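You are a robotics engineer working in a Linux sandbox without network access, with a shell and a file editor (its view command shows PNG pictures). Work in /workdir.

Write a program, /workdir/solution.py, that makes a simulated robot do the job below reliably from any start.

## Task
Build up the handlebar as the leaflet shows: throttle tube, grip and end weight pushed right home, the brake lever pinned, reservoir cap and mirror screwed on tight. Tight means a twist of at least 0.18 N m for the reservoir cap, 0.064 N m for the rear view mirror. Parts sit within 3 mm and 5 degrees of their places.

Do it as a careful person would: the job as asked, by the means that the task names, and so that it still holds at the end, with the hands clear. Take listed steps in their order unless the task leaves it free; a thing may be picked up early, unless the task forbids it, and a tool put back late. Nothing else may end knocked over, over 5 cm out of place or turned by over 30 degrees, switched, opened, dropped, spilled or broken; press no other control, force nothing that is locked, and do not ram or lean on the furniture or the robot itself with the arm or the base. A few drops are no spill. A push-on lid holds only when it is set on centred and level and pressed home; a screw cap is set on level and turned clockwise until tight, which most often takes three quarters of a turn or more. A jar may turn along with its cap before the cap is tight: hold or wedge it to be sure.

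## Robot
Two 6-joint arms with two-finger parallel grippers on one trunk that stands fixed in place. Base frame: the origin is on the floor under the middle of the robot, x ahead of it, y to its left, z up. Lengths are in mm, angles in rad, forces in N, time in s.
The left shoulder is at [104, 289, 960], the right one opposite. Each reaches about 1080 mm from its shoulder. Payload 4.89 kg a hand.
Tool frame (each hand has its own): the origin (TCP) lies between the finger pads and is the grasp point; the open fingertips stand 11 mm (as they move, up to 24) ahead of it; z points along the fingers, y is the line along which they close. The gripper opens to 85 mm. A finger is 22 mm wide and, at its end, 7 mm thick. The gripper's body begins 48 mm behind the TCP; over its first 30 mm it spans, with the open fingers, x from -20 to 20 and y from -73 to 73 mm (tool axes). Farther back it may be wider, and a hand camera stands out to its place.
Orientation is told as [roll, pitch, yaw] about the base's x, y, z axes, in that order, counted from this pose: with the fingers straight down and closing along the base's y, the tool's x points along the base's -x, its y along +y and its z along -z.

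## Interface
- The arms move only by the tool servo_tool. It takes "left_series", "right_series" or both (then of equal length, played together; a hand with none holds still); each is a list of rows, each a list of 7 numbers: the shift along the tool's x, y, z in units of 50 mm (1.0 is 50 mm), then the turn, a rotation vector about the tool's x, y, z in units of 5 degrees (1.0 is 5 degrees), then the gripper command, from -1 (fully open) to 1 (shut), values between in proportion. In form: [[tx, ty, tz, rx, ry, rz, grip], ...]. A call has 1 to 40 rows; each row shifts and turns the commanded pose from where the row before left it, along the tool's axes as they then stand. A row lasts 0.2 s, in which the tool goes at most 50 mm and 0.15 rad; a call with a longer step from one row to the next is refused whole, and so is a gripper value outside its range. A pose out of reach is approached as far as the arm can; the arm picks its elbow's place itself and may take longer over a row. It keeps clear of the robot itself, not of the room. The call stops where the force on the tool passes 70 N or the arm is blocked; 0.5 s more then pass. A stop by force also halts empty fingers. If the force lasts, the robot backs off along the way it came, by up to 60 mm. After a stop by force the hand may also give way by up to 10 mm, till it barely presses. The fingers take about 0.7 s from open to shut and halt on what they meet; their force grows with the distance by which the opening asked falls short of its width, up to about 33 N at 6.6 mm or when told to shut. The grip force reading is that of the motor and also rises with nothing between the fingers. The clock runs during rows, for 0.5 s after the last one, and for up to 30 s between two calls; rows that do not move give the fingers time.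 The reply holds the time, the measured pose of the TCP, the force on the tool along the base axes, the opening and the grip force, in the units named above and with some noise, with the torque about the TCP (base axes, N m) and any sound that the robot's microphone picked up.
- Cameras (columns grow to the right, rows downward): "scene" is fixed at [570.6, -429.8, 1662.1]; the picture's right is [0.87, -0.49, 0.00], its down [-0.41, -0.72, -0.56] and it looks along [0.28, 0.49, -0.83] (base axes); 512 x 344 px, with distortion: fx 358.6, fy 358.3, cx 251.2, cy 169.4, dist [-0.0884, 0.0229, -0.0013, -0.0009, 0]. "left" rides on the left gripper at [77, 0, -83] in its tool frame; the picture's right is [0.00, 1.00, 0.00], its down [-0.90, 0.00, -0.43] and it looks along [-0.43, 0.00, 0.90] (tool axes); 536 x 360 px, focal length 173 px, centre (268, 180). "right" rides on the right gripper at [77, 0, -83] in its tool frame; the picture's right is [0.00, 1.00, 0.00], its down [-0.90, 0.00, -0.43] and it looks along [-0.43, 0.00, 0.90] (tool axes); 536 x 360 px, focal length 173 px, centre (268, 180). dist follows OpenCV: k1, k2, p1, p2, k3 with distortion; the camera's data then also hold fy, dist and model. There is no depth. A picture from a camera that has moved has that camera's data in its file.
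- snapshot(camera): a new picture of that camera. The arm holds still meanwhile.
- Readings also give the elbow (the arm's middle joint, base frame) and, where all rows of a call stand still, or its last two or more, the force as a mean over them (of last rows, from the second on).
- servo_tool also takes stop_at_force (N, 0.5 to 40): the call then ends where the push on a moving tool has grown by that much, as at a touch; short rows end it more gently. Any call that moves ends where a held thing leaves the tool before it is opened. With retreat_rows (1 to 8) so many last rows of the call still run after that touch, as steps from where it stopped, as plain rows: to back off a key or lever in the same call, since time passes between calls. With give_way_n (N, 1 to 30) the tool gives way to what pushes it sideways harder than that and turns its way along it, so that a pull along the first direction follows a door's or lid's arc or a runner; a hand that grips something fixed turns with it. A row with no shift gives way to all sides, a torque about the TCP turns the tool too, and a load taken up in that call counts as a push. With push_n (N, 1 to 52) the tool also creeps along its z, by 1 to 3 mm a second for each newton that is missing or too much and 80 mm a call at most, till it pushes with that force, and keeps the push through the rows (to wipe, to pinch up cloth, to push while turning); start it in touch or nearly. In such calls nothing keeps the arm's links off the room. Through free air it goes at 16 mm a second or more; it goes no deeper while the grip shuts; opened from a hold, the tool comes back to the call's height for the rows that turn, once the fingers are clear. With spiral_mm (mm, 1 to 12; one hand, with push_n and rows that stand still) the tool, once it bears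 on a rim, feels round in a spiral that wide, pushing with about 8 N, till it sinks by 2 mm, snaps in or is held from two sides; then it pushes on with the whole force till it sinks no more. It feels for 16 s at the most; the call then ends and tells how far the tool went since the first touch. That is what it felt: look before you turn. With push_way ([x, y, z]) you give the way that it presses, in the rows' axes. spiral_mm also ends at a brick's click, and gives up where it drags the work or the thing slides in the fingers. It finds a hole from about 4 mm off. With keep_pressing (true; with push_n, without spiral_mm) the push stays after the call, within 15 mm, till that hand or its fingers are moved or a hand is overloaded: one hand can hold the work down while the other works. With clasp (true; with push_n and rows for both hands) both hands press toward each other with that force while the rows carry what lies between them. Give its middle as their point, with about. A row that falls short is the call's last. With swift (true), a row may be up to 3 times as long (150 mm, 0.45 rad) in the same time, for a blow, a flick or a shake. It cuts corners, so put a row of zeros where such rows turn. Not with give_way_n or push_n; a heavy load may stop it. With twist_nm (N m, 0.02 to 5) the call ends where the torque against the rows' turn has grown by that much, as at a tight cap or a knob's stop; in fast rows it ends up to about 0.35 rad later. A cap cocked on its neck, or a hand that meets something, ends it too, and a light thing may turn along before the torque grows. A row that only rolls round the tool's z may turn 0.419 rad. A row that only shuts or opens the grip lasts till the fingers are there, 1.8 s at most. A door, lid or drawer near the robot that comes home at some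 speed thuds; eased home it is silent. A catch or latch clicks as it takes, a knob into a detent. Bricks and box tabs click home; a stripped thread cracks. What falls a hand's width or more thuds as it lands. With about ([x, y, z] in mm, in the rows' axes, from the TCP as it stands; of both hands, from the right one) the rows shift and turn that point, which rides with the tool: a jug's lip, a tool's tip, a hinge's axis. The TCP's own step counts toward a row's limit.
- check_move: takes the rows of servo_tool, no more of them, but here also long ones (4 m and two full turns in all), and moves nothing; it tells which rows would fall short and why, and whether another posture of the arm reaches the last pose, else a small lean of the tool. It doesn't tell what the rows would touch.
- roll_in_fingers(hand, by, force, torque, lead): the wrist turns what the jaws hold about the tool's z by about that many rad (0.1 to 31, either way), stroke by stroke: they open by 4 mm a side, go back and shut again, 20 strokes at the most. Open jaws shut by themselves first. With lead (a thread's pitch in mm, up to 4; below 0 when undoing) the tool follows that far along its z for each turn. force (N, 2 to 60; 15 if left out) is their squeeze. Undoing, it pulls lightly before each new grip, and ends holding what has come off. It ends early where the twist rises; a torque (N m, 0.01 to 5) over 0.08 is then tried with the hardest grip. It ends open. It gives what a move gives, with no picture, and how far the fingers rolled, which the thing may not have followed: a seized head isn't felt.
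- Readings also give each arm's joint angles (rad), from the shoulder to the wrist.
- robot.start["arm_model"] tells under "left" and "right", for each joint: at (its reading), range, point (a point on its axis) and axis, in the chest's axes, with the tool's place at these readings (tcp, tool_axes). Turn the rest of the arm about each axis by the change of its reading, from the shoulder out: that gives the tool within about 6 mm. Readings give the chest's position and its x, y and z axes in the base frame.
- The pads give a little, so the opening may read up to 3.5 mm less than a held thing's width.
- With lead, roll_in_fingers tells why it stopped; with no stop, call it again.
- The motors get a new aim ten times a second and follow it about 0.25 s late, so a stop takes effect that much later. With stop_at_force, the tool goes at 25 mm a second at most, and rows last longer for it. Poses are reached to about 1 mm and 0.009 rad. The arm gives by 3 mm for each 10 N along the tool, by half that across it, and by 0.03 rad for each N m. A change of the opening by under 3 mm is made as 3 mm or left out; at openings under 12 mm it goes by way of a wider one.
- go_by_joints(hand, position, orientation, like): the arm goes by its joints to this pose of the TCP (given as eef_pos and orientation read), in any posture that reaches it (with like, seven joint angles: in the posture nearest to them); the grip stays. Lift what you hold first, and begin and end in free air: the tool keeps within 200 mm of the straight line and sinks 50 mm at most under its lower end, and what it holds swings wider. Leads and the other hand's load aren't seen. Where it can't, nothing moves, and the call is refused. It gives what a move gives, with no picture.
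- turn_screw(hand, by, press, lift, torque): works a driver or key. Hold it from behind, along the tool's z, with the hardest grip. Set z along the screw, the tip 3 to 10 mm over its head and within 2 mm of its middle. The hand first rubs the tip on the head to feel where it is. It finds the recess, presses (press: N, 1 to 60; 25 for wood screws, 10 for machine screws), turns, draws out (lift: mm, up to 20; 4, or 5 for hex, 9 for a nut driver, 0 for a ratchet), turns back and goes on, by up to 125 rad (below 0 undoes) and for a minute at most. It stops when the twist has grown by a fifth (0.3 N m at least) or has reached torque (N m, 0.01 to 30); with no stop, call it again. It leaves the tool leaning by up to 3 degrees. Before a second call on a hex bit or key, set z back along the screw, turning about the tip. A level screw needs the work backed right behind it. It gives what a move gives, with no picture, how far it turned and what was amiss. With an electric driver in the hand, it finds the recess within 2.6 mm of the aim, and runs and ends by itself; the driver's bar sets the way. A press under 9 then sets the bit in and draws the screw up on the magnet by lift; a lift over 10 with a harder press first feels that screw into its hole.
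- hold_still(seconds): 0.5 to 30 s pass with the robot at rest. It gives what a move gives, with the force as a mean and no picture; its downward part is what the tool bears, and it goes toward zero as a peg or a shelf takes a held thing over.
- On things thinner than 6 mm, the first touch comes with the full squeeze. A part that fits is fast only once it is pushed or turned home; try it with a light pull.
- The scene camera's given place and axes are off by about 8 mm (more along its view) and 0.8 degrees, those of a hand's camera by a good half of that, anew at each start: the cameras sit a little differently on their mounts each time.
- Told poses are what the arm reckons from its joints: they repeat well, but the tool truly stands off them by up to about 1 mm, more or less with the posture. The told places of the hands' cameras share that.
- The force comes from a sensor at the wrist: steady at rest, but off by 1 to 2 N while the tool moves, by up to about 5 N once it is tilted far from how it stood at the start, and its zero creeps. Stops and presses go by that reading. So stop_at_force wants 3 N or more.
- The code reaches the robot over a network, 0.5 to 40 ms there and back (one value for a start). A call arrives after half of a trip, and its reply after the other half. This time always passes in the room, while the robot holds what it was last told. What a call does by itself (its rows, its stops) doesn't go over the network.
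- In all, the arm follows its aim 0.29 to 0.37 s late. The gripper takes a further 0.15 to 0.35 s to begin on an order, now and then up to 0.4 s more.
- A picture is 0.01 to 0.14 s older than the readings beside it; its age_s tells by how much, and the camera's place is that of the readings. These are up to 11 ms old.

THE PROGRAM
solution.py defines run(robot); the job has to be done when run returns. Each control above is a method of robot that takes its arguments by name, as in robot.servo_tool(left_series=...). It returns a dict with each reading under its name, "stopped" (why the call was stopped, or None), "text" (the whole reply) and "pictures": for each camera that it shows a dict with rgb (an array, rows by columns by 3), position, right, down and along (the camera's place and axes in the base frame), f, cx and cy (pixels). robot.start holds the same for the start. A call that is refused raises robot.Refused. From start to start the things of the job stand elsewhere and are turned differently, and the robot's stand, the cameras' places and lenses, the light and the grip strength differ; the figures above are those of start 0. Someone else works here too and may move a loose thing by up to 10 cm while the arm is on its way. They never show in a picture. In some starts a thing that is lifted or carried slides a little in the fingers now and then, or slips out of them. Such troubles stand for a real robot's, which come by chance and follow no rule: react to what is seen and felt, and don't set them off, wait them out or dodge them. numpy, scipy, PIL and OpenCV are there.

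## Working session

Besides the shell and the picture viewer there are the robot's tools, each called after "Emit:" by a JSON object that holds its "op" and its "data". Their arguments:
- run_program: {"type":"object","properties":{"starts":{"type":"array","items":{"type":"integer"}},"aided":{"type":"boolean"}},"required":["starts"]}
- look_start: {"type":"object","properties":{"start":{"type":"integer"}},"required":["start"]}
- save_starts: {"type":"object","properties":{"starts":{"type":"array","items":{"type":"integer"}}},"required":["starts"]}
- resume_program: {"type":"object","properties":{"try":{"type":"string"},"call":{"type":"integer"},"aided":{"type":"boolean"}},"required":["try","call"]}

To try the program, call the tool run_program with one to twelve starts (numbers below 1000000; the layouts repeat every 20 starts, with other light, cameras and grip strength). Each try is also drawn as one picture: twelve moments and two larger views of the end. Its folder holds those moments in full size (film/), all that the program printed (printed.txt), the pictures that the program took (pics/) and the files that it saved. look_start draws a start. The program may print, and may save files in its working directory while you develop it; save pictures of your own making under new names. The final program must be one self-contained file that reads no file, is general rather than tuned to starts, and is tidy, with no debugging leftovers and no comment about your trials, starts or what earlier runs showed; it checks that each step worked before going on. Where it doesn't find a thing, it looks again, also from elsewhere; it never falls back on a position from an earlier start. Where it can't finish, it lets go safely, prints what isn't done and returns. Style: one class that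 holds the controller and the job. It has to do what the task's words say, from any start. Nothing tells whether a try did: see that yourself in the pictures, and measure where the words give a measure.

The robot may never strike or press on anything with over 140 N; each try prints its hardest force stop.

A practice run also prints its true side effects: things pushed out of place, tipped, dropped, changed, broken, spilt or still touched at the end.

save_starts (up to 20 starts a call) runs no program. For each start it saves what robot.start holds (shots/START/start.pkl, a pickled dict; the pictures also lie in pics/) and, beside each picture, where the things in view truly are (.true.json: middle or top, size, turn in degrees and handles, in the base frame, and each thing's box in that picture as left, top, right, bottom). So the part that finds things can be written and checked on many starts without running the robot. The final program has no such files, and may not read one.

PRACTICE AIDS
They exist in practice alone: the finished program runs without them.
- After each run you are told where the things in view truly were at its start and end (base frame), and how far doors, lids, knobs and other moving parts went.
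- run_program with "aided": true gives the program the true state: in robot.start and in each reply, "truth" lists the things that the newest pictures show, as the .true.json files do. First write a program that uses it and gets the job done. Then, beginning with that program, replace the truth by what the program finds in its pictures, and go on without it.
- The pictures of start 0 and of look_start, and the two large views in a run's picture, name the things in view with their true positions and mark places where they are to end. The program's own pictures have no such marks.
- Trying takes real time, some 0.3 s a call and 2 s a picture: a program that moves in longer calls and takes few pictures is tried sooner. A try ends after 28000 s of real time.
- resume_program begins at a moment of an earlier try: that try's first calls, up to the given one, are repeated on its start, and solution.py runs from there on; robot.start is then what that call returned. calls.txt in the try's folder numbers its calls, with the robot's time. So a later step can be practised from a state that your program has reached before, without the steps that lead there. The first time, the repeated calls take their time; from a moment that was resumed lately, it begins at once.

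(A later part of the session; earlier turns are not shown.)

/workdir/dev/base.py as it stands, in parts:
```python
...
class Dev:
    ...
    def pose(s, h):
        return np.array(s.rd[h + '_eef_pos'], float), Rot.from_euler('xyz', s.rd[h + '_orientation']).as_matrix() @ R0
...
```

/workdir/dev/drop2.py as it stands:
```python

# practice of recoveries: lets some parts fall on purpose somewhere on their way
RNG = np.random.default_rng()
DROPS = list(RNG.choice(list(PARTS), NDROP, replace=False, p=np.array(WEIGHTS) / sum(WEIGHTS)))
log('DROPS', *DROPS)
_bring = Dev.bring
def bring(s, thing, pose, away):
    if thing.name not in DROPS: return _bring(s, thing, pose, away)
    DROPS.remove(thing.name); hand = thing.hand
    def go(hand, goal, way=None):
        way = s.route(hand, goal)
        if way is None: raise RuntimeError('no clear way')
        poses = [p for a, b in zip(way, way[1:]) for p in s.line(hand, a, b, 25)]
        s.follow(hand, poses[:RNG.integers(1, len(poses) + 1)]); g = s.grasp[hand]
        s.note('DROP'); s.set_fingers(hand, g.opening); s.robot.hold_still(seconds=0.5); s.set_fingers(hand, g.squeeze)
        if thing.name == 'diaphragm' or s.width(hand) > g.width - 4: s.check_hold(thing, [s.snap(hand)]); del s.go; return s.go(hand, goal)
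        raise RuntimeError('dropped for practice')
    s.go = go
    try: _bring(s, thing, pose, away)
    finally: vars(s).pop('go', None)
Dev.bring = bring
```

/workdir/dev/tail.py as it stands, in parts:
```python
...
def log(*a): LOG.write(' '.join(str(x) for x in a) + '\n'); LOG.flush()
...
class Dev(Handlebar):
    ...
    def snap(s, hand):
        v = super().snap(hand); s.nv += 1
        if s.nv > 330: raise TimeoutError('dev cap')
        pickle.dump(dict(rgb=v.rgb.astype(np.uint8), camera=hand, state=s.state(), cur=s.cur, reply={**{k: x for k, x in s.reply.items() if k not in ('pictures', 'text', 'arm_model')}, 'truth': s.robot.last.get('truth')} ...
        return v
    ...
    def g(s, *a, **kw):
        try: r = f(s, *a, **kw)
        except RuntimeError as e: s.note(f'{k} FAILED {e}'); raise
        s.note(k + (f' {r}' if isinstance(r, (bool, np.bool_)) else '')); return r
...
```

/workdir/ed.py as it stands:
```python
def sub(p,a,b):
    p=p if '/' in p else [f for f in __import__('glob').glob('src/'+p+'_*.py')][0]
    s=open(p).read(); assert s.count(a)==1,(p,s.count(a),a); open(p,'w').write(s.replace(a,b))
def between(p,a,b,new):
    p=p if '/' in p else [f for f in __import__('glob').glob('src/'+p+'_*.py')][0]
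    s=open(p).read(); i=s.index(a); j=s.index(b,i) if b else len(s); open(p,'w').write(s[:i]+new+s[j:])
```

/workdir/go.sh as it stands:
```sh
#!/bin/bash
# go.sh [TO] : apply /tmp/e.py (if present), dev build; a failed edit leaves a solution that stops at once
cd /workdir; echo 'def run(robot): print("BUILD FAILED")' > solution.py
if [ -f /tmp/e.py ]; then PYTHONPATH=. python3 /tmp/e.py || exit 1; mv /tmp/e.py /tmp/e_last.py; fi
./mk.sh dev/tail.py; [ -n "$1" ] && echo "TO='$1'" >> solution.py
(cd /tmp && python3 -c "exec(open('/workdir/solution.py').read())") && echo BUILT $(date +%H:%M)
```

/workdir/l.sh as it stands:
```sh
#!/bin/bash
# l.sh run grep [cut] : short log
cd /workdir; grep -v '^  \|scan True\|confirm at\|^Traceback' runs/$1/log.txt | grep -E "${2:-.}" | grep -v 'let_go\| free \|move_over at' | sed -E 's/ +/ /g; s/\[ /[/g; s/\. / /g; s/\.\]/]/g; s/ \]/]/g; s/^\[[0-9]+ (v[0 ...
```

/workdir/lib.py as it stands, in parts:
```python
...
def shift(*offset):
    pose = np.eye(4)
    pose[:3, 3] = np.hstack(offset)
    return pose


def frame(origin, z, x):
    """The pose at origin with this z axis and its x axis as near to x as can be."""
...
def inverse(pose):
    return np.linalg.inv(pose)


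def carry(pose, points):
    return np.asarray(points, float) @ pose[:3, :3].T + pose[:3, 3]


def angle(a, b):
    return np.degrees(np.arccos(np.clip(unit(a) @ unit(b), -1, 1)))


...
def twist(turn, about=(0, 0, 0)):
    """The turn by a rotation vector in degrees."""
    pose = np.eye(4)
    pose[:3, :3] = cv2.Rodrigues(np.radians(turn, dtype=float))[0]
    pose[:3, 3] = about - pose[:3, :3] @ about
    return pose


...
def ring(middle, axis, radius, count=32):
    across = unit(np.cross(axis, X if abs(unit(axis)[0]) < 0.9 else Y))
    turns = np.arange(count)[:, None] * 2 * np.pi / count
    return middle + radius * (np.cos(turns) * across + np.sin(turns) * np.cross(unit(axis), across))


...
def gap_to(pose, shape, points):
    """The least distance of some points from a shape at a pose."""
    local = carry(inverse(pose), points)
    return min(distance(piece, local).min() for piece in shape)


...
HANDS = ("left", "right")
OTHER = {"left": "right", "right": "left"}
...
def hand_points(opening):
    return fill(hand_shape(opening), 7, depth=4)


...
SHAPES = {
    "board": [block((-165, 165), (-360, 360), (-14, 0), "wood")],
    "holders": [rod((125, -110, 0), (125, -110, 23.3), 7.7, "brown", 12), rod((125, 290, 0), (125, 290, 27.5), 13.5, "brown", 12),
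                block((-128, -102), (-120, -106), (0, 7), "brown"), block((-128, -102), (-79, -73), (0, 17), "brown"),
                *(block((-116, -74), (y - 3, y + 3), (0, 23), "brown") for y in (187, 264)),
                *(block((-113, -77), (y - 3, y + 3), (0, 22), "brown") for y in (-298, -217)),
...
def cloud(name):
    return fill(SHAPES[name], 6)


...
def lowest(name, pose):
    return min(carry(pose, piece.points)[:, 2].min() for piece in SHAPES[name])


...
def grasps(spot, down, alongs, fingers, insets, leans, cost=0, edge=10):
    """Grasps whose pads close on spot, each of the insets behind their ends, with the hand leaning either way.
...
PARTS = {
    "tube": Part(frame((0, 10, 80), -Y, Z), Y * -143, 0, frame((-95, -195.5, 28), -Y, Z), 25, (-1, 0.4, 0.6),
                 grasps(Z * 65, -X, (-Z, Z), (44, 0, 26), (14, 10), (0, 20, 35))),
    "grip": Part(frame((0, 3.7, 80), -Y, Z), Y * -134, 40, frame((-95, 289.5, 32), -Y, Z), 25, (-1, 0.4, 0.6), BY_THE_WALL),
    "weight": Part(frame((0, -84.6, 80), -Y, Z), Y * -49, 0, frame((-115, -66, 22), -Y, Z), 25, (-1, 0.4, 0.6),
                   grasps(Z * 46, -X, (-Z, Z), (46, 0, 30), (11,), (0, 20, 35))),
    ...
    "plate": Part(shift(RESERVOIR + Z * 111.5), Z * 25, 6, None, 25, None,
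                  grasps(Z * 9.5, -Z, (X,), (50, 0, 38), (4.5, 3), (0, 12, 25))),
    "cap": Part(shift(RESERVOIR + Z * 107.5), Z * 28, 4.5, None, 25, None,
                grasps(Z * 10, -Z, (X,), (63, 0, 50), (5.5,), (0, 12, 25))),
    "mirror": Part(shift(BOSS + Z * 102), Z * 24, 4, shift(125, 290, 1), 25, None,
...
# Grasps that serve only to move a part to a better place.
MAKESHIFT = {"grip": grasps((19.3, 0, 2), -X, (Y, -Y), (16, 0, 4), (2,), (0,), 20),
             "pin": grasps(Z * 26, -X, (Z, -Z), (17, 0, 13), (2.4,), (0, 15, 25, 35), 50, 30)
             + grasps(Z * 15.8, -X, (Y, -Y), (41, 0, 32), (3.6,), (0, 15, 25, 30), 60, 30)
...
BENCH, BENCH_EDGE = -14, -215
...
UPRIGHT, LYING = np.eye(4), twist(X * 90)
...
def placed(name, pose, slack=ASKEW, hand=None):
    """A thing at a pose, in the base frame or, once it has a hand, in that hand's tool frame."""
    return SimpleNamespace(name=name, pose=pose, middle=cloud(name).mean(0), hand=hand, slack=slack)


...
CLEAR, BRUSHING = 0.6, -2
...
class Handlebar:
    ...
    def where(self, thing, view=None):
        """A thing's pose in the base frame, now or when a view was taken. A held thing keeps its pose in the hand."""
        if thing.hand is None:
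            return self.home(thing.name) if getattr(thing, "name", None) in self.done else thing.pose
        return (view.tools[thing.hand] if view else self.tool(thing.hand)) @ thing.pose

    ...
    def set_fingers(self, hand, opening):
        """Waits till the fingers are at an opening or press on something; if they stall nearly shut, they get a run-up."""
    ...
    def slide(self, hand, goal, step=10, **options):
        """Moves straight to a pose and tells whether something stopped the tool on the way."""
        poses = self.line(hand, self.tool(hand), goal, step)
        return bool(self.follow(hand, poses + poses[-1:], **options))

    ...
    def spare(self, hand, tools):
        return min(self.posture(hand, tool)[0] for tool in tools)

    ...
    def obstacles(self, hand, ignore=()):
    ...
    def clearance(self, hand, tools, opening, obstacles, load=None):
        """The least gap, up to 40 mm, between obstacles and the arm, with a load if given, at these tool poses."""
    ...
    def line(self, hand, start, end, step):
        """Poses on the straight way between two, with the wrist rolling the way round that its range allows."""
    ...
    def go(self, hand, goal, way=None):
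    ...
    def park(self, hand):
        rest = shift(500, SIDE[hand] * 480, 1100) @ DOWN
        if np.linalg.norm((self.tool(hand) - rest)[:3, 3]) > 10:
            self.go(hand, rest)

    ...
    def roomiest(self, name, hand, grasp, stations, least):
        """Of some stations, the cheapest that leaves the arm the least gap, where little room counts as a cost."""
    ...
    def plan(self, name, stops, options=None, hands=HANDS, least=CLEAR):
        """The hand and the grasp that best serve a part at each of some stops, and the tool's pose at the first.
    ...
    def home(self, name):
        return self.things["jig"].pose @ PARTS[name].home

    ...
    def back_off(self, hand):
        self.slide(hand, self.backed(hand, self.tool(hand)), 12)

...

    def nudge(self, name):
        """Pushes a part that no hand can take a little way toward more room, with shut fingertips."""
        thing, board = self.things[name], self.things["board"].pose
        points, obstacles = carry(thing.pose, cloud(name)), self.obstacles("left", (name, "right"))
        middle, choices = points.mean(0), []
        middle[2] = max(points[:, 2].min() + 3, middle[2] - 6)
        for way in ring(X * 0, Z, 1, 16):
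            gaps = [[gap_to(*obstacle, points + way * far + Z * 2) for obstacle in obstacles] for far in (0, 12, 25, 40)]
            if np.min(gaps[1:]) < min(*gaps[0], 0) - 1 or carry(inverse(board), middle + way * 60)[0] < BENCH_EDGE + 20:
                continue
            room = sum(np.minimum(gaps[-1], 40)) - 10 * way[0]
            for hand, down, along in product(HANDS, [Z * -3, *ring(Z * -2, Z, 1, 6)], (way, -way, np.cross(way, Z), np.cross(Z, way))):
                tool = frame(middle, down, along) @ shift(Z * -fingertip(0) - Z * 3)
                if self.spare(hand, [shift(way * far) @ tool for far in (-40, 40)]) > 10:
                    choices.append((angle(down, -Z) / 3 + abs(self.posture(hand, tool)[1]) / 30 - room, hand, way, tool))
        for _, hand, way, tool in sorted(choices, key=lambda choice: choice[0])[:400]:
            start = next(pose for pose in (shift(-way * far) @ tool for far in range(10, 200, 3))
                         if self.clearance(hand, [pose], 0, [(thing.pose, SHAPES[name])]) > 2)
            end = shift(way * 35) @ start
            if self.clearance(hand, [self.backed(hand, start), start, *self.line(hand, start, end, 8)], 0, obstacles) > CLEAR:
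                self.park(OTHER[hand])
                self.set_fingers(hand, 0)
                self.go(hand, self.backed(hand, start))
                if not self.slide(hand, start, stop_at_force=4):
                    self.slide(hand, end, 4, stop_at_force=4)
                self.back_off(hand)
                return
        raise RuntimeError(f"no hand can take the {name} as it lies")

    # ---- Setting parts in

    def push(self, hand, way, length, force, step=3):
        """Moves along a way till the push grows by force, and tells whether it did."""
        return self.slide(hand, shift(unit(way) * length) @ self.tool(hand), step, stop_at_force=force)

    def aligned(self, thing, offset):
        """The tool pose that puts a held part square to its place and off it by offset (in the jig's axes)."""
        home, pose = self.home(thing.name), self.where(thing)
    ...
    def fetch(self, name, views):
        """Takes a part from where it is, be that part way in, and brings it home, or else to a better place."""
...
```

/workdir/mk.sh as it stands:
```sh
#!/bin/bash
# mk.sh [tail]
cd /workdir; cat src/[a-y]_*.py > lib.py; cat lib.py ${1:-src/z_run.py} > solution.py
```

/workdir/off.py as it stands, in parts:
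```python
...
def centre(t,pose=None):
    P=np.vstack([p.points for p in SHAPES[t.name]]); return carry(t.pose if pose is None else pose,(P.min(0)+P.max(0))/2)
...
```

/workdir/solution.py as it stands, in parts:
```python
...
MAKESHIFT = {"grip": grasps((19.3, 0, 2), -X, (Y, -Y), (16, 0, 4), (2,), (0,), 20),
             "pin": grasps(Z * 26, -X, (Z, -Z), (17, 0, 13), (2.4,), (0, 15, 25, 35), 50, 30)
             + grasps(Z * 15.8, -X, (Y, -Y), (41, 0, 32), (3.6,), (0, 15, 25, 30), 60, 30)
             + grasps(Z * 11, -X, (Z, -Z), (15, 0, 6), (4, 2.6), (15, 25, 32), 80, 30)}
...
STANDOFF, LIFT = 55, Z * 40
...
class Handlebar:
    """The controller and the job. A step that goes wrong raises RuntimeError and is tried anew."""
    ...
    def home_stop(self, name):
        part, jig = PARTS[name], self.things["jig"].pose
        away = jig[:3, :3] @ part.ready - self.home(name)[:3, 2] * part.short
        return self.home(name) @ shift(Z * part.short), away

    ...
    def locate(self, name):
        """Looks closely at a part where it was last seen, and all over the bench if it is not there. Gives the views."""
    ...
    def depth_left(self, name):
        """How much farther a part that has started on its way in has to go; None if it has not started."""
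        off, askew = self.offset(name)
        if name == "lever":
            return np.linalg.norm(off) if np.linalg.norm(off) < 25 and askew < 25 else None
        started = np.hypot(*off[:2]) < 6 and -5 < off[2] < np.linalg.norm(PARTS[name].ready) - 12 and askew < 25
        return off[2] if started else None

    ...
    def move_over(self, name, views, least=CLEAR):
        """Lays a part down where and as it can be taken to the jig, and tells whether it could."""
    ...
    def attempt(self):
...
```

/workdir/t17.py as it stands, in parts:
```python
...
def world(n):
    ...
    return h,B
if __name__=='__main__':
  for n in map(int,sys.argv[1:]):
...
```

```bash
cd /workdir && cat > /tmp/e.py <<'EOF'
from ed import *
between('f','    def roomiest(','    def plan(self','''    def roomiest(self, name, hand, grasp, stations, least):
        """Of some stations, the cheapest that leaves the arm the least gap, where little room counts as a cost.

        Brushing the leaflet, which is light, counts for less.
        """
        best = (np.inf, None)
        ground, leaflet = ([(self.things[key].pose, SHAPES[key]) for key in keys] for keys in (("board", "bench"), ("leaflet",)))
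        others = self.obstacles(hand, (name, "board", "bench", "leaflet", OTHER[hand]))
        for cost, (tool, backed, away) in stations:
            if cost >= best[0]:
                break
            legs = [([tool, *self.line(hand, tool, backed, 12)], grasp.opening),
                    ([tool, *self.line(hand, tool, away, 25)], grasp.width)]
            below = min(self.clearance(hand, poses[:1], opening, ground) for poses, opening in legs)
            if below > least - 1.2:
                gap, soft = (min(self.clearance(hand, poses, opening, group) for poses, opening in legs) for group in (others, leaflet))
                gap = min(gap, max(soft, soft / 4))
                cost += 8 * max(5 - gap, 0) + 2 * max(3 - below, 0) + 100 * max(CLEAR - min(below, gap), 0)
                if gap > least and cost < best[0]:
                    best = (cost, tool)
        return best

''')
EOF
./go.sh; cat > t52.py <<'EOF'
exec(open('t17.py').read().split("if __name__")[0])
rng=np.random.default_rng(int(sys.argv[1])); C=Counter(); t00=time.time(); names=sys.argv[3:] or list(PARTS)
class Done(Exception): pass
while time.time()-t00<float(sys.argv[2]):
    n=int(rng.integers(20)); h,B=world(n); name=str(rng.choice(names))
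    if name not in h.things: continue
    h.done=set(list(PARTS)[:list(PARTS).index(name)])
    for k in h.done: h.things[k]=placed(k,h.home(k))
    c=centre(h.things[name]); R=twist(Z*rng.uniform(0,360))@{'pin':LYING,'tube':LYING,'grip':LYING,'weight':LYING,'mirror':twist(Y*rng.choice([90,-90]))}.get(name,UPRIGHT)
    d=rng.uniform(-100,100,2)
    if np.hypot(*d)>100: continue
    th=placed(name,R); th.pose=shift(c+np.r_[d,0]-centre(th))@R; cb=carry(inverse(B),centre(th)); on=abs(cb[0])<165 and abs(cb[1])<360
    if cb[0]<-200: continue
    th.pose[2,3]+=(754 if on else 740)-lowest(name,th.pose); P=carry(th.pose,cloud(name))+Z*0.3
    if min(gap_to(h.where(t),SHAPES[k],P) for k,t in h.things.items() if k!=name)<0: continue
    h.things[name]=th
    def stop(*a,**k):
        f=sys._getframe(1); raise Done(f.f_code.co_name+('!' if f.f_locals.get('least',1)<0 else ''))
    h.take=h.park=stop; t0=time.time()
    try: h.fetch(name,[])
    except Done as e: res=str(e)
    except RuntimeError: res='NONE'
    C[name,res]+=1
    if res in('NONE','nudge'): print(n,name,res,cb.round(),th.pose[:3,1 if name=='lever' else 2].round(1),round(time.time()-t0))
for name in names: print(name,{r:c for (k,r),c in C.items() if k==name})
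EOF
(timeout 560 python3 t52.py 1 400 tube grip weight lever mirror > /tmp/a.txt &  timeout 560 python3 t52.py 2 400 pin diaphragm plate cap > /tmp/b.txt; wait); cat /tmp/a.txt /tmp/b.txt
```

```text
BUILT 07:46
11 weight nudge [-185.  -32.   22.] [-0.1  1.   0. ] 8
8 tube nudge [ -86. -319.   28.] [0.8 0.5 0. ] 17
5 mirror nudge [146. 202.  81.] [0.6 0.8 0. ] 1
7 tube nudge [-100. -281.   28.] [ 0.9 -0.3  0. ] 11
10 weight nudge [ -92. -189.   22.] [ 0.9 -0.5  0. ] 9
4 mirror nudge [121. 260.  81.] [-1.   0.2  0. ] 1
7 mirror nudge [101. 319.  81.] [-0.9 -0.3  0. ] 1
11 weight nudge [ -40. -111.   22.] [ 0.9 -0.5  0. ] 10
6 weight nudge [-39. -56.  22.] [ 1.  -0.1  0. ] 11
10 weight nudge [ -53. -125.   22.] [-0.2  1.   0. ] 9
3 tube nudge [-121. -222.   28.] [-0.4  0.9  0. ] 20
4 mirror nudge [104. 309.  81.] [0.4 0.9 0. ] 1
1 mirror nudge [216. 322.  81.] [0.5 0.9 0. ] 1
17 tube nudge [ -84. -285.   28.] [-1.   0.1  0. ] 19
18 lever nudge [ 114. -152.   16.] [-0.8 -0.6  0. ] 3
13 weight nudge [-32. -48.  22.] [ 0.8 -0.7  0. ] 21
tube {'fetch': 28, 'nudge': 4, 'fetch!': 7}
grip {'move_over': 11, 'fetch': 5}
weight {'fetch': 44, 'nudge': 6, 'move_over': 3, 'move_over!': 1, 'fetch!': 4}
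lever {'fetch!': 1, 'fetch': 31, 'move_over': 2, 'move_over!': 1, 'hand_over': 1, 'nudge': 1}
mirror {'hand_over': 18, 'nudge': 5}
5 diaphragm NONE [146. 259.   6.] [0. 0. 1.] 14
12 pin NONE [171. -94.   6.] [0.2 1.  0. ] 19
10 plate NONE [162. 257.   6.] [0. 0. 1.] 17
16 pin NONE [ 45. -66.   6.] [1. 0. 0.] 35
6 cap NONE [130. 333.   9.] [0. 0. 1.] 17
13 cap NONE [126. 249.   9.] [0. 0. 1.] 18
18 diaphragm NONE [102. 248.   6.] [0. 0. 1.] 16
18 cap NONE [142. 247.   9.] [0. 0. 1.] 9
pin {'move_over!': 1, 'move_over': 7, 'NONE': 2, 'fetch': 2}
diaphragm {'fetch': 12, 'move_over': 3, 'NONE': 2}
plate {'fetch': 22, 'NONE': 1}
cap {'fetch': 16, 'fetch!': 1, 'NONE': 3}
```

```bash
cd /workdir && cat > /tmp/e.py <<'EOF'
from ed import *
sub('c','(50, 0, 38), (4.5, 3), (0, 12, 25))','(50, 0, 38), (4.5, 3), (0, 12, 25, 40))')
sub('c','(63, 0, 50), (5.5,), (0, 12, 25))','(63, 0, 50), (5.5,), (0, 12, 25, 40))')
sub('c','''MAKESHIFT = {"grip": grasps((19.3, 0, 2), -X, (Y, -Y), (16, 0, 4), (2,), (0,), 20),''','''MAKESHIFT = {"grip": grasps((19.3, 0, 2), -X, (Y, -Y), (16, 0, 4), (2,), (0,), 20),
             "diaphragm": grasps(Z * 8, -Z, (X,), (52, 33, 34), (4,), (0, 25, 40), 60),''')
between('g','    def nudge(self, name):','    # ---- Setting parts in','''    def shoves(self, name):
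        """Ways to push a part toward more room with shut fingertips, the best first: the hand, its way, its pose at the part."""
        points, obstacles = carry(self.things[name].pose, cloud(name)), self.obstacles("left", (name, "right"))
        spot, found = points.mean(0), []
        spot[2] = max(points[:, 2].min() + 3, spot[2] - 6)
        downs = [-Z, *(down for drop in (2, 1, 0.6) for down in ring(Z * -drop, Z, 1, 8))]
        for way in ring(X * 0, Z, 1, 12):
            gaps = [[gap_to(*obstacle, points + way * far + Z * 2) for obstacle in obstacles] for far in (0, 12, 25, 40)]
            stays_on = carry(inverse(self.things["bench"].pose), spot + way * 60)[0] > BENCH_EDGE + 20
            if stays_on and np.min(gaps[1:]) > min(*gaps[0], 0) - 1:
                for down, roll in product(downs, range(0, 360, 90)):
                    tool = frame(X * 0, down, way) @ twist(Z * roll)
                    tip = carry(tool, hand_points(0))
                    tool = shift(spot - tip[tip[:, 2] < tip[:, 2].min() + 3].mean(0)) @ tool
                    cost = angle(down, -Z) / 2 + 10 * way[0] - sum(np.minimum(gaps[-1], 40))
                    found += [(cost, hand, way, tool) for hand in HANDS
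                              if self.spare(hand, [shift(way * far) @ tool for far in (-40, 20)]) > 10]
        return [shove[1:] for shove in sorted(found, key=lambda shove: shove[0])]

    def nudge(self, name):
        """Pushes a part that no hand can take a little way."""
        part, obstacles = [(self.things[name].pose, SHAPES[name])], self.obstacles("left", (name, "right"))
        for hand, way, tool in self.shoves(name):
            if self.clearance(hand, [tool], 0, obstacles) < CLEAR:
                continue
            start = next(pose for pose in (shift(-way * far) @ tool for far in range(10, 400, 4))
                         if self.clearance(hand, [pose], 0, part) > 2)
            above, end = self.backed(hand, start), shift(way * 35) @ start
            poses = [*self.line(hand, above, start, 12), *self.line(hand, start, end, 8), self.backed(hand, end)]
            if self.clearance(hand, poses, 0, obstacles) > CLEAR:
                self.park(OTHER[hand])
                self.set_fingers(hand, 0)
                self.go(hand, above)
                if not self.slide(hand, start, stop_at_force=4):
                    self.slide(hand, end, 4, stop_at_force=4)
                self.back_off(hand)
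                return
        raise RuntimeError(f"no hand can take the {name} as it lies")

''')
EOF
./go.sh; (timeout 560 python3 t52.py 3 400 pin diaphragm plate cap > /tmp/a.txt &  timeout 560 python3 t52.py 2 400 pin diaphragm plate cap > /tmp/b.txt; wait); cat /tmp/a.txt /tmp/b.txt
```

```text
BUILT 07:54
11 pin nudge [ 43. -87.   6.] [-0.3  0.9  0. ] 38
pin {'move_over': 13, 'fetch': 1, 'fetch!': 1, 'nudge': 1, 'move_over!': 1}
diaphragm {'fetch': 6, 'move_over': 1}
plate {'fetch': 15}
cap {'fetch': 17}
5 diaphragm NONE [146. 259.   6.] [0. 0. 1.] 19
12 pin nudge [171. -94.   6.] [0.2 1.  0. ] 19
16 pin NONE [ 45. -66.   6.] [1. 0. 0.] 38
13 cap nudge [126. 249.   9.] [0. 0. 1.] 23
pin {'move_over!': 1, 'move_over': 7, 'nudge': 1, 'NONE': 1, 'fetch': 2}
diaphragm {'fetch': 8, 'move_over': 4, 'NONE': 1}
plate {'fetch': 21}
cap {'fetch': 13, 'nudge': 1}
```

```bash
cd /workdir && cat > dev/odd.py <<'EOF'

# practice of rare paths
NUDGES = list(RNG.choice(list(PARTS)[3:8], 1)); ODD = {k for k in ('diaphragm', 'plate', 'cap') if RNG.random() < 0.4}; GUTTER = [3]
log('NUDGES', *NUDGES, 'ODD', *ODD)
_fetch, _lay = Dev.fetch, Dev.lay_pin_ready
def fetch(s, name, views):
    if s.depth_left(name) is None:
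        if name in NUDGES and name != 'lever':
            NUDGES.remove(name); return s.nudge(name)
        if name in ODD:
            ODD.remove(name); own = PARTS[name]
            if name == 'diaphragm':
                old = s.plan
                s.plan = lambda n, stops, options=None, **k: old(n, stops, options and MAKESHIFT[n], **k)
                try: return s.move_over(name, views)
                finally: del s.plan
            steep = [g for g in own.grasps if angle(g.pose[:3, 2], -Z) > 35]
            if s.plan(name, [(s.things[name].pose, LIFT), s.home_stop(name)], steep): PARTS[name] = own._replace(grasps=steep); log('STEEP', name)
            try: return _fetch(s, name, views)
            finally: PARTS[name] = own
    return _fetch(s, name, views)
def lay(s):
    s.cur = 'pin'
    for _ in range(3):
        with s.attempt():
            s.locate('pin'); p = s.things['pin']; L = s.things['leaflet']; P = carry(p.pose, cloud('pin')); gap = gap_to(L.pose, SHAPES['leaflet'], P)
            log('GUTTER gap', round(gap, 1))
            if (inverse(s.things['board'].pose) @ p.pose)[0, 3] < 145 or gap < 4: break
            keep = L.pose; L.pose = L.pose @ shift(X * 45); ways = [x for x in Handlebar.shoves(s, 'pin') if x[1][0] > 0.8]; L.pose = keep
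            s.shoves = lambda name: ways
            try: s.nudge('pin')
            except RuntimeError: break
            finally: del s.shoves
    _lay(s)
Dev.fetch, Dev.lay_pin_ready = fetch, lay
EOF
sed -i 's/s.nv > 330/s.nv > 360/' dev/tail.py; ./go.sh; echo "NDROP=2; WEIGHTS=[.5,.5,.5,1.5,1.5,1.2,1.2,1.2,3]" >> solution.py && cat dev/drop2.py dev/odd.py >> solution.py; python3 -m pyflakes solution.py 2>/dev/null | head; python3 -c "import ast;ast.parse(open('solution.py').read())"
```

```text
BUILT 08:02
```

Emit:
{"op": "run_program", "data": {"starts": [60,61,62,63,65,66,69,70,72,73,75,77], "aided": true}}

```text
start 60: the program ran to its end; ended at 1713 s after 705 calls; force stops 0; side effects: none; picture: runs/068_start60/film.png
truly, at the start (base frame, mm): throttle tube middle [709.0, -188.0, 782.0], turned -39.0 degrees; rubber grip middle [709.0, 300.0, 786.0], turned -119.0 degrees; bar end weight middle [689.0, -26.0, 776.0], turned -93.0 degrees; brake lever middle [911.0, -165.0, 770.0], turned -90.0 degrees; pivot pin middle [974.0, 21.0, 756.0], turned 57.0 degrees; rubber diaphragm middle [915.0, 468.0, 746.0], turned -140.0 degrees; diaphragm plate middle [793.0, 416.0, 759.0], turned -26.0 degrees; reservoir cap middle [835.0, 324.0, 763.0], turned -99.0 degrees; rear view mirror middle [929.0, 365.0, 835.0], turned -90.0 degrees; handlebar middle [819.0, 96.0, 812.0], turned -90.0 degrees
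truly, at the end (base frame, mm): rubber grip middle [804.0, 14.0, 833.0], turned 131.0 degrees; bar end weight middle [804.0, -45.0, 833.0], turned 90.0 degrees; brake lever middle [855.0, 50.0, 832.0], turned -90.0 degrees; pivot pin middle [844.0, 120.0, 839.0], turned 123.0 degrees; reservoir cap middle [848.0, 180.0, 871.0], turned -139.0 degrees; rear view mirror middle [804.0, 149.0, 937.0], turned -90.0 degrees
Trying anew: dropped for practice.
Trying anew: the diaphragm is not in the left hand.
Trying anew: the diaphragm is not in the left hand.

start 61: the program ran to its end; ended at 1351 s after 560 calls; force stops 0; side effects: none; picture: runs/068_start61/film.png
truly, at the start (base frame, mm): throttle tube middle [709.0, -337.0, 782.0], turned -33.0 degrees; rubber grip middle [709.0, 151.0, 786.0], turned -122.0 degrees; bar end weight middle [689.0, -176.0, 776.0], turned -92.0 degrees; brake lever middle [911.0, -315.0, 770.0], turned -90.0 degrees; pivot pin middle [904.0, -121.0, 760.0], turned -121.0 degrees; rubber diaphragm middle [731.0, 291.0, 754.0], turned 31.0 degrees; diaphragm plate middle [645.0, 178.0, 759.0], turned -144.0 degrees; reservoir cap middle [869.0, 145.0, 763.0], turned -90.0 degrees; rear view mirror middle [929.0, 215.0, 835.0], turned -90.0 degrees; handlebar middle [819.0, -54.0, 812.0], turned -90.0 degrees; handlebar board middle [804.0, -80.0, 761.0], turned -90.0 degrees
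truly, at the end (base frame, mm): rubber grip middle [805.0, -135.0, 833.0], turned 133.0 degrees; bar end weight middle [805.0, -194.0, 833.0], turned 90.0 degrees; brake lever middle [856.0, -100.0, 832.0], turned -90.0 degrees; pivot pin middle [844.0, -30.0, 839.0], turned -146.0 degrees; reservoir cap middle [849.0, 30.0, 871.0], turned -127.0 degrees; rear view mirror middle [805.0, -1.0, 937.0], turned -90.0 degrees
Trying anew: dropped for practice.
Trying anew: the diaphragm is not in the left hand.

start 62: the program ran to its end; ended at 1375 s after 543 calls; force stops 0; side effects: none; picture: runs/068_start62/film.png
truly, at the start (base frame, mm): throttle tube middle [709.0, -388.0, 782.0], turned -38.0 degrees; rubber grip middle [709.0, 100.0, 786.0], turned -120.0 degrees; bar end weight middle [689.0, -226.0, 776.0], turned -92.0 degrees; brake lever middle [911.0, -365.0, 770.0], turned -90.0 degrees; pivot pin middle [972.0, -292.0, 756.0], turned -57.0 degrees; rubber diaphragm middle [792.0, 83.0, 760.0], turned 144.0 degrees; diaphragm plate middle [802.0, 273.0, 745.0], turned -21.0 degrees; reservoir cap middle [870.0, 125.0, 763.0], turned -132.0 degrees; rear view mirror middle [929.0, 165.0, 835.0], turned -90.0 degrees; handlebar middle [819.0, -104.0, 812.0], turned -90.0 degrees
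truly, at the end (base frame, mm): rubber grip middle [804.0, -186.0, 833.0], turned 18.0 degrees; bar end weight middle [804.0, -245.0, 833.0], turned 90.0 degrees; brake lever middle [855.0, -150.0, 832.0], turned -91.0 degrees; pivot pin middle [844.0, -80.0, 839.0], turned -12.0 degrees; rubber diaphragm middle [848.0, -20.0, 867.0], turned 110.0 degrees; diaphragm plate middle [848.0, -20.0, 871.0], turned -40.0 degrees; reservoir cap middle [903.0, -12.0, 769.0], turned -115.0 degrees; rear view mirror middle [929.0, 165.0, 835.0], turned -90.0 degrees
Trying anew: the lever is not in the right hand.
Trying anew: the diaphragm is not in the left hand.
Trying anew: the diaphragm is not in the right hand.
Trying anew: dropped for practice.
Trying anew: no hand can take the cap as it lies.
Trying anew: no hand can take the cap as it lies.
Trying anew: no hand can take the cap as it lies.
Trying anew: no hand can take the cap as it lies.
Trying anew: no hand can take the cap as it lies.
Stopped: no hand can take the cap as it lies. Not done: cap, mirror.

start 63: the program ran to its end; ended at 1527 s after 644 calls; force stops 0; side effects: none; picture: runs/068_start63/film.png
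truly, at the start (base frame, mm): throttle tube middle [709.0, -288.0, 782.0], turned -33.0 degrees; rubber grip middle [709.0, 200.0, 786.0], turned -122.0 degrees; bar end weight middle [689.0, -126.0, 776.0], turned -92.0 degrees; brake lever middle [911.0, -265.0, 770.0], turned -90.0 degrees; pivot pin middle [962.0, -172.0, 760.0], turned 159.0 degrees; rubber diaphragm middle [633.0, 224.0, 756.0], turned -3.0 degrees; diaphragm plate middle [812.0, 353.0, 745.0], turned 56.0 degrees; reservoir cap middle [835.0, 207.0, 763.0], turned 39.0 degrees; rear view mirror middle [929.0, 265.0, 835.0], turned -90.0 degrees; handlebar middle [819.0, -4.0, 812.0], turned -90.0 degrees; handlebar board middle [804.0, -30.0, 761.0], turned -90.0 degrees
truly, at the end (base frame, mm): rubber grip middle [802.0, -85.0, 833.0], turned 180.0 degrees; bar end weight middle [803.0, -144.0, 833.0], turned 90.0 degrees; brake lever middle [853.0, -50.0, 832.0], turned -91.0 degrees; pivot pin middle [842.0, 21.0, 839.0], turned -69.0 degrees; reservoir cap middle [846.0, 81.0, 871.0], turned 48.0 degrees; rear view mirror middle [802.0, 50.0, 937.0], turned -90.0 degrees
Trying anew: the right hand did not get where it was sent (stopped in row 1 (right hand): the held thing left the tool; the commanded pose is now the measured one).
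Trying anew: the diaphragm is not in the left hand.
Trying anew: dropped for practice.
Trying anew: dropped for practice.

start 65: the program ran to its end; ended at 2245 s after 905 calls; force stops 0; side effects: none; picture: runs/068_start65/film.png
truly, at the start (base frame, mm): throttle tube middle [709.0, -288.0, 782.0], turned -39.0 degrees; rubber grip middle [709.0, 200.0, 786.0], turned -120.0 degrees; bar end weight middle [689.0, -126.0, 776.0], turned -93.0 degrees; brake lever middle [911.0, -265.0, 770.0], turned -90.0 degrees; pivot pin middle [962.0, -107.0, 760.0], turned 85.0 degrees; rubber diaphragm middle [937.0, 175.0, 760.0], turned 76.0 degrees; diaphragm plate middle [714.0, 325.0, 759.0], turned 153.0 degrees; reservoir cap middle [853.0, 209.0, 763.0], turned -169.0 degrees; rear view mirror middle [929.0, 265.0, 835.0], turned -90.0 degrees; handlebar board middle [804.0, -30.0, 761.0], turned -90.0 degrees; handlebar middle [819.0, -4.0, 812.0], turned -90.0 degrees
truly, at the end (base frame, mm): rubber grip middle [804.0, -86.0, 833.0], turned 49.0 degrees; bar end weight middle [804.0, -145.0, 833.0], turned 90.0 degrees; brake lever middle [854.0, -51.0, 832.0], turned -91.0 degrees; pivot pin middle [844.0, 19.0, 839.0], turned -86.0 degrees; reservoir cap middle [848.0, 79.0, 871.0], turned -155.0 degrees; rear view mirror middle [804.0, 48.0, 937.0], turned -90.0 degrees
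Trying anew: dropped for practice.
Trying anew: dropped for practice.
Trying anew: the mirror is not in the right hand.
Trying anew: the mirror is not in the left hand.
Trying anew: the mirror is not in the left hand.
Trying anew: the mirror is nowhere to be seen.

start 66: the program ran to its end; ended at 1003 s after 428 calls; force stops 0; side effects: none; picture: runs/068_start66/film.png
truly, at the start (base frame, mm): throttle tube middle [709.0, -288.0, 782.0], turned -39.0 degrees; rubber grip middle [709.0, 200.0, 786.0], turned -120.0 degrees; bar end weight middle [689.0, -126.0, 776.0], turned -92.0 degrees; brake lever middle [911.0, -265.0, 770.0], turned -90.0 degrees; pivot pin middle [960.0, -124.0, 760.0], turned -147.0 degrees; rubber diaphragm middle [642.0, 260.0, 760.0], turned 79.0 degrees; diaphragm plate middle [843.0, 317.0, 759.0], turned -171.0 degrees; reservoir cap middle [864.0, 249.0, 763.0], turned 152.0 degrees; rear view mirror middle [929.0, 265.0, 835.0], turned -90.0 degrees; handlebar board middle [804.0, -30.0, 761.0], turned -90.0 degrees; handlebar middle [819.0, -4.0, 812.0], turned -90.0 degrees
truly, at the end (base frame, mm): rubber grip middle [804.0, -86.0, 833.0], turned 169.0 degrees; bar end weight middle [804.0, -145.0, 833.0], turned 89.0 degrees; brake lever middle [855.0, -50.0, 832.0], turned -90.0 degrees; pivot pin middle [702.0, -16.0, 770.0], turned -68.0 degrees; rubber diaphragm middle [642.0, 260.0, 760.0], turned 79.0 degrees; diaphragm plate middle [843.0, 317.0, 759.0], turned -171.0 degrees; reservoir cap middle [864.0, 249.0, 763.0], turned 152.0 degrees; rear view mirror middle [929.0, 265.0, 835.0], turned -90.0 degrees
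Trying anew: dropped for practice.
Trying anew: the fingers closed to 12.9 mm on the pin.
Trying anew: the fingers closed to 12.9 mm on the pin.
Trying anew: the fingers closed to 12.9 mm on the pin.
Trying anew: the fingers closed to 12.9 mm on the pin.
Trying anew: the fingers closed to 12.5 mm on the pin.
Trying anew: the fingers closed to 0.0 mm on the pin.
Stopped: the pin is not in its place. Not done: pin, diaphragm, plate, cap, mirror.

start 69: the program ran to its end; ended at 1479 s after 656 calls; force stops 0; side effects: none; picture: runs/068_start69/film.png
truly, at the start (base frame, mm): throttle tube middle [709.0, -287.0, 782.0], turned -39.0 degrees; rubber grip middle [709.0, 201.0, 786.0], turned -119.0 degrees; bar end weight middle [689.0, -126.0, 776.0], turned -93.0 degrees; brake lever middle [911.0, -265.0, 770.0], turned -90.0 degrees; pivot pin middle [974.0, -115.0, 756.0], turned -118.0 degrees; rubber diaphragm middle [777.0, 249.0, 760.0], turned -164.0 degrees; diaphragm plate middle [813.0, 320.0, 759.0], turned 178.0 degrees; reservoir cap middle [869.0, 195.0, 763.0], turned -90.0 degrees; rear view mirror middle [929.0, 265.0, 835.0], turned -90.0 degrees
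truly, at the end (base frame, mm): rubber grip middle [803.0, -85.0, 833.0], turned 178.0 degrees; bar end weight middle [803.0, -144.0, 833.0], turned 90.0 degrees; brake lever middle [853.0, -50.0, 832.0], turned -91.0 degrees; pivot pin middle [843.0, 20.0, 839.0], turned -122.0 degrees; reservoir cap middle [847.0, 81.0, 871.0], turned -102.0 degrees; rear view mirror middle [803.0, 49.0, 937.0], turned -90.0 degrees
Trying anew: the diaphragm is not in the left hand.
Trying anew: the diaphragm is not in the left hand.
Trying anew: dropped for practice.

start 70: the program ran to its end; ended at 1395 s after 566 calls; force stops 0; side effects: none; picture: runs/068_start70/film.png
truly, at the start (base frame, mm): throttle tube middle [709.0, -288.0, 782.0], turned -35.0 degrees; rubber grip middle [709.0, 200.0, 786.0], turned -120.0 degrees; bar end weight middle [689.0, -126.0, 776.0], turned -92.0 degrees; brake lever middle [911.0, -265.0, 770.0], turned -90.0 degrees; pivot pin middle [1009.0, -123.0, 746.0], turned 82.0 degrees; rubber diaphragm middle [886.0, 373.0, 746.0], turned 59.0 degrees; diaphragm plate middle [879.0, 256.0, 759.0], turned -79.0 degrees; reservoir cap middle [843.0, 186.0, 763.0], turned -77.0 degrees; rear view mirror middle [929.0, 265.0, 835.0], turned -90.0 degrees
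truly, at the end (base frame, mm): rubber grip middle [803.0, -85.0, 833.0], turned 50.0 degrees; bar end weight middle [803.0, -144.0, 833.0], turned 90.0 degrees; brake lever middle [854.0, -50.0, 832.0], turned -91.0 degrees; pivot pin middle [844.0, 21.0, 839.0], turned -2.0 degrees; reservoir cap middle [847.0, 81.0, 871.0], turned -98.0 degrees; rear view mirror middle [803.0, 50.0, 937.0], turned -90.0 degrees
Trying anew: dropped for practice.
Trying anew: the plate is no longer where it was seen.
Trying anew: dropped for practice.

start 72: the program ran to its end; ended at 1440 s after 590 calls; force stops 0; side effects: none; picture: runs/068_start72/film.png
truly, at the start (base frame, mm): throttle tube middle [709.0, -288.0, 782.0], turned -33.0 degrees; rubber grip middle [709.0, 200.0, 786.0], turned -122.0 degrees; bar end weight middle [689.0, -126.0, 776.0], turned -92.0 degrees; brake lever middle [911.0, -265.0, 770.0], turned -90.0 degrees; pivot pin middle [950.0, -163.0, 760.0], turned -166.0 degrees; rubber diaphragm middle [785.0, 346.0, 748.0], turned 13.0 degrees; diaphragm plate middle [886.0, 343.0, 748.0], turned 7.0 degrees; reservoir cap middle [869.0, 195.0, 763.0], turned -90.0 degrees; rear view mirror middle [929.0, 265.0, 835.0], turned -90.0 degrees
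truly, at the end (base frame, mm): rubber grip middle [803.0, -85.0, 833.0], turned 180.0 degrees; bar end weight middle [803.0, -144.0, 833.0], turned 6.0 degrees; brake lever middle [854.0, -49.0, 832.0], turned -90.0 degrees; pivot pin middle [843.0, 21.0, 839.0], turned -24.0 degrees; reservoir cap middle [847.0, 80.0, 871.0], turned -96.0 degrees; rear view mirror middle [803.0, 49.0, 937.0], turned -90.0 degrees
Trying anew: dropped for practice.
Trying anew: the fingers closed to 38.7 mm on the diaphragm.
Trying anew: the diaphragm is not in the left hand.

start 73: the program ran to its end; ended at 1151 s after 460 calls; force stops 0; side effects: none; picture: runs/068_start73/film.png
truly, at the start (base frame, mm): throttle tube middle [709.0, -288.0, 782.0], turned -39.0 degrees; rubber grip middle [709.0, 200.0, 786.0], turned -119.0 degrees; bar end weight middle [689.0, -126.0, 776.0], turned -93.0 degrees; brake lever middle [911.0, -265.0, 770.0], turned -90.0 degrees; pivot pin middle [967.0, -87.0, 760.0], turned 180.0 degrees; rubber diaphragm middle [950.0, 130.0, 760.0], turned 30.0 degrees; diaphragm plate middle [744.0, 322.0, 759.0], turned 129.0 degrees; reservoir cap middle [869.0, 195.0, 763.0], turned -90.0 degrees; rear view mirror middle [929.0, 265.0, 835.0], turned -90.0 degrees; handlebar middle [819.0, -4.0, 812.0], turned -90.0 degrees
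truly, at the end (base frame, mm): rubber grip middle [804.0, -86.0, 833.0], turned 180.0 degrees; bar end weight middle [804.0, -145.0, 833.0], turned -174.0 degrees; brake lever middle [855.0, -50.0, 832.0], turned -90.0 degrees; pivot pin middle [1028.0, -87.0, 746.0], turned 4.0 degrees; rubber diaphragm middle [950.0, 130.0, 760.0], turned 30.0 degrees; diaphragm plate middle [744.0, 322.0, 759.0], turned 129.0 degrees; reservoir cap middle [869.0, 195.0, 763.0], turned -90.0 degrees; rear view mirror middle [929.0, 265.0, 835.0], turned -90.0 degrees
Trying anew: dropped for practice.
Trying anew: dropped for practice.
Trying anew: the fingers closed to 0.0 mm on the pin.
Trying anew: the fingers closed to 0.0 mm on the pin.
Trying anew: no hand can take the pin as it lies.
Trying anew: no hand can take the pin as it lies.
Trying anew: no hand can take the pin as it lies.
Trying anew: no hand can take the pin as it lies.
Trying anew: no hand can take the pin as it lies.
Stopped: no hand can take the pin as it lies. Not done: pin, diaphragm, plate, cap, mirror.

start 75: the program ran to its end; ended at 1466 s after 632 calls; force stops 0; side effects: none; picture: runs/068_start75/film.png
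truly, at the start (base frame, mm): throttle tube middle [709.0, -288.0, 782.0], turned -39.0 degrees; rubber grip middle [709.0, 200.0, 786.0], turned -120.0 degrees; bar end weight middle [689.0, -126.0, 776.0], turned -93.0 degrees; brake lever middle [911.0, -265.0, 770.0], turned -90.0 degrees; pivot pin middle [964.0, -163.0, 760.0], turned -32.0 degrees; rubber diaphragm middle [795.0, 246.0, 760.0], turned -82.0 degrees; diaphragm plate middle [724.0, 327.0, 759.0], turned 160.0 degrees; reservoir cap middle [869.0, 195.0, 763.0], turned -90.0 degrees; rear view mirror middle [929.0, 265.0, 835.0], turned -90.0 degrees; handlebar board middle [804.0, -30.0, 761.0], turned -90.0 degrees; handlebar middle [819.0, -4.0, 812.0], turned -90.0 degrees
truly, at the end (base frame, mm): rubber grip middle [803.0, -86.0, 833.0], turned 7.0 degrees; bar end weight middle [803.0, -145.0, 833.0], turned 90.0 degrees; brake lever middle [853.0, -50.0, 832.0], turned -91.0 degrees; pivot pin middle [843.0, 20.0, 839.0], turned 37.0 degrees; reservoir cap middle [847.0, 80.0, 871.0], turned -89.0 degrees; rear view mirror middle [803.0, 49.0, 937.0], turned -90.0 degrees
Trying anew: dropped for practice.
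Trying anew: dropped for practice.

start 77: the program ran to its end; ended at 821 s after 357 calls; force stops 0; side effects: none; picture: runs/068_start77/film.png
truly, at the start (base frame, mm): throttle tube middle [709.0, -88.0, 782.0], turned -39.0 degrees; rubber grip middle [709.0, 400.0, 786.0], turned -119.0 degrees; bar end weight middle [689.0, 74.0, 776.0], turned -93.0 degrees; brake lever middle [911.0, -65.0, 770.0], turned -90.0 degrees; pivot pin middle [962.0, 12.0, 760.0], turned 13.0 degrees; rubber diaphragm middle [858.0, 494.0, 760.0], turned -73.0 degrees; diaphragm plate middle [932.0, 330.0, 759.0], turned 178.0 degrees; reservoir cap middle [842.0, 380.0, 763.0], turned 90.0 degrees; rear view mirror middle [929.0, 465.0, 835.0], turned -90.0 degrees; handlebar middle [819.0, 196.0, 812.0], turned -90.0 degrees
truly, at the end (base frame, mm): rubber grip middle [804.0, 114.0, 833.0], turned 0.0 degrees; bar end weight middle [804.0, 55.0, 833.0], turned 88.0 degrees; brake lever middle [855.0, 150.0, 832.0], turned -90.0 degrees; pivot pin middle [1048.0, 33.0, 746.0], turned 7.0 degrees; rubber diaphragm middle [858.0, 494.0, 760.0], turned -73.0 degrees; diaphragm plate middle [932.0, 330.0, 759.0], turned 178.0 degrees; reservoir cap middle [842.0, 380.0, 763.0], turned 90.0 degrees; rear view mirror middle [929.0, 465.0, 835.0], turned -90.0 degrees
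Trying anew: dropped for practice.
Trying anew: no hand can take the pin as it lies.
Trying anew: no hand can take the pin as it lies.
Trying anew: no hand can take the pin as it lies.
Trying anew: no hand can take the pin as it lies.
Trying anew: no hand can take the pin as it lies.
Stopped: no hand can take the pin as it lies. Not done: pin, diaphragm, plate, cap, mirror.
```

```bash
cd /workdir; ./l.sh 068_start66 " pin |GUTTER|NUDGES" 150 | head -14; echo; ./l.sh 068_start73 " pin |GUTTER|NUDGES" 150 | grep -v "move_over F\|hand_over F" | head -20; echo; ./l.sh 068_start77 " pin |GUTTER|NUDGES" 150 | grep -v "move_over F\|hand_over F" | head -12; echo; ./l.sh 068_start62 " cap |NUDGES" 150 | head -9
```

```text
NUDGES plate ODD cap
v57 pin locate at [158.1 -93.3 7.4] tilt 88 s.73/43,.68/46,.52/46 ERR [0.2 0.1 -0.2] tilt 90
GUTTER gap 63.8
v57 pin nudge at [158.1 -93.3 7.4] tilt 88 s.73/43,.68/46,.52/46
v63 pin locate at [212.6 -120.7 -6.6] tilt 83 s.46/35,.55/47,.69/46 ERR [-0.4 -0.4 0.8] tilt 80
GUTTER gap 4.1
v63 pin nudge FAILED no hand can take the pin as it lies at [212.6 -120.7 -6.6] tilt 83 s.46/35,.55/47,.69/46 ERR [-0.4 -0.4 0.8] tilt 80
v66 pin locate at [212.9 -120.6 -7.3] tilt 79 s.46/48,.53/48,.66/48 ERR [-0.1 -0.3 0.2] tilt 80
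v69 pin take at [212.7 -120.9 -7.5] tilt 77 s.43/48,.60/48,.60/47,.52/39,.66/48,.71/50 r w6.1 F[-0.1 -0.1 2.8]
v70 pin hold at [212.9 -120.6 31] tilt 77 s.62/15 r w6.1 F[0.3 -0.6 -0.1] ERR [-0.1 -0.3 -0.6] tilt 90
v70 pin DROP off [-136.5 -49.6 56.3] 120.1 s.62/15 r w6.1 F[-0.4 0.4 0.7]
v70 pin move_over FAILED dropped for practice off [-136.6 -49.6 56.3] 120.1 s.62/15 r w0.0 F[-0.3 0.4 0.9]
v76 pin locate at [-105.7 12.3 17.3] tilt 180 s.83/42,.51/27,.59/42 ERR [0.3 0.6 0.7] tilt 180
v91 pin locate at [-105.6 12.1 17.2] tilt 180 s.80/42,.53/25,.57/41 ERR [0.4 0.5 0.6] tilt 180

NUDGES cap ODD diaphragm cap
v92 pin locate at [215.1 -58.3 -5.5] tilt 93 s.57/35,.55/36,.67/32 ERR [1 -0.4 0.5] tilt 90
GUTTER gap 3.7
v95 pin locate at [215 -58.5 -4.4] tilt 96 s.56/35,.57/36,.72/31 ERR [0.9 -0.6 1.5] tilt 90
v98 pin take FAILED the fingers closed to 0.0 mm on the pin at [214.2 -58.2 -5.3] tilt 95 s.44/38,.47/37,.63/28,.52/42,.79/52,.54/56
v101 pin locate at [219.2 -57.1 -4.6] tilt 97 s.58/39,.60/50,.76/41 ERR [0.1 -0.1 2.3] tilt 90
v104 pin take FAILED the fingers closed to 0.0 mm on the pin at [219.5 -56.9 -5.8] tilt 91 s.47/35,.61/51,.76/38,.57/40,.71/51,.72/57
v107 pin locate at [223.7 -56.3 -5] tilt 97 s.63/32,.59/44,.72/37 ERR [-0.4 0.6 2] tilt 90
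v122 pin locate at [223 -57 -3.9] tilt 100 s.56/33,.72/41,.72/42 ERR [-1.1 -0.1 3.1] tilt 90
v122 pin nudge FAILED no hand can take the pin as it lies at [223 -57 -3.9] tilt 100 s.56/33,.72/41,.72/42 ERR [-1.1 -0.1 3.1] tilt 90
v125 pin locate at [224.1 -56.7 -4.9] tilt 95 s.63/33,.41/30,.63/31 ERR [0 0.2 2.1] tilt 90
v131 lever nudge FAILED no hand can take the pin as it lies off [-0 0 0] 0.0 s.61/147,.60/166,.62/153 ERR [0.3 -0.1 1.8] tilt 2
v140 lever nudge FAILED no hand can take the pin as it lies off [0 0 0] 0.0 s.63/145,.59/166,.63/151 ERR [0.4 -0 1.8] tilt 2
v149 lever nudge FAILED no hand can take the pin as it lies off [0 0 -0] 0.0 s.61/147,.61/166,.63/150 ERR [0.2 -0.2 1.9] tilt 2
v158 lever nudge FAILED no hand can take the pin as it lies off [0 0 0] 0.0 s.62/145,.60/166,.63/155 ERR [0.5 -0.1 2] tilt 2
v167 lever nudge FAILED no hand can take the pin as it lies off [0 -0 0] 0.0 s.63/145,.60/164,.63/153 ERR [0.4 0 1.7] tilt 2
== pin cpu 137

NUDGES pin ODD cap plate
v57 pin locate at [160.4 -157.1 6.5] tilt 90 s.70/49,.74/47,.69/41 ERR [0.5 1.2 -0.9] tilt 90
GUTTER gap 87.5
v57 pin nudge at [160.4 -157.1 6.5] tilt 90 s.70/49,.74/47,.69/41
v63 pin locate at [244 -135.4 -6.2] tilt 96 s.66/37,.62/34,.74/32 ERR [0.1 1.9 1.3] tilt 89
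GUTTER gap 4.4
v63 pin nudge FAILED no hand can take the pin as it lies at [244 -135.4 -6.2] tilt 96 s.66/37,.62/34,.74/32 ERR [0.1 1.9 1.3] tilt 89
v66 pin locate at [244.2 -135.5 -7.2] tilt 90 s.62/39,.65/33,.71/34 ERR [0.3 1.8 0.3] tilt 89
v91 pin locate at [244 -135.5 -6.7] tilt 92 s.65/39,.62/33,.70/35 ERR [0.1 1.8 0.9] tilt 89
v91 pin nudge FAILED no hand can take the pin as it lies at [244 -135.5 -6.7] tilt 92 s.65/39,.62/33,.70/35 ERR [0.1 1.8 0.9] tilt 89
v94 pin locate at [244.6 -135.3 -7] tilt 91 s.61/39,.62/33,.68/34 ERR [0.7 2 0.5] tilt 89
v100 lever nudge FAILED no hand can take the pin as it lies off [0 0 0] 0.0 s.48/149,.55/156,.66/109 ERR [0.4 0.7 2] tilt 2

DROPS cap diaphragm
NUDGES pin ODD diaphragm plate
v167 cap locate at [123.6 175.3 10.1] tilt 1 s.68/60,.70/61,.65/60 ERR [-0.1 -0.8 0.9] tilt 0
v170 cap take off [80.1 64.9 -107.4] 1.4 s.63/61,.67/61,.67/60,.66/75,.59/92,.58/98 l w49.3 F[-0.7 0.1 1.2]
v171 cap hold off [79.5 65.1 -66.8] 2.5 s.73/70 l w49.3 F[-0.1 0.3 0] ERR [-1.6 0.3 2.1] tilt 0
v171 cap DROP off [47.9 39.2 27] 0.8 s.73/70 l w49.3 F[0.4 1.3 0.5]
v177 cap locate at [93.6 149.1 16.4] tilt 12 s.63/73,.78/61,.62/73 ERR [-0.2 -1 1.1] tilt 15
v177 cap move_over False at [93.6 149.1 16.4] tilt 12 s.63/73,.78/61,.62/73 ERR [-0.2 -1 1.1] tilt 15
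v177 cap hand_over False at [93.6 149.1 16.4] tilt 12 s.63/73,.78/61,.62/73 ERR [-0.2 -1 1.1] tilt 15
```

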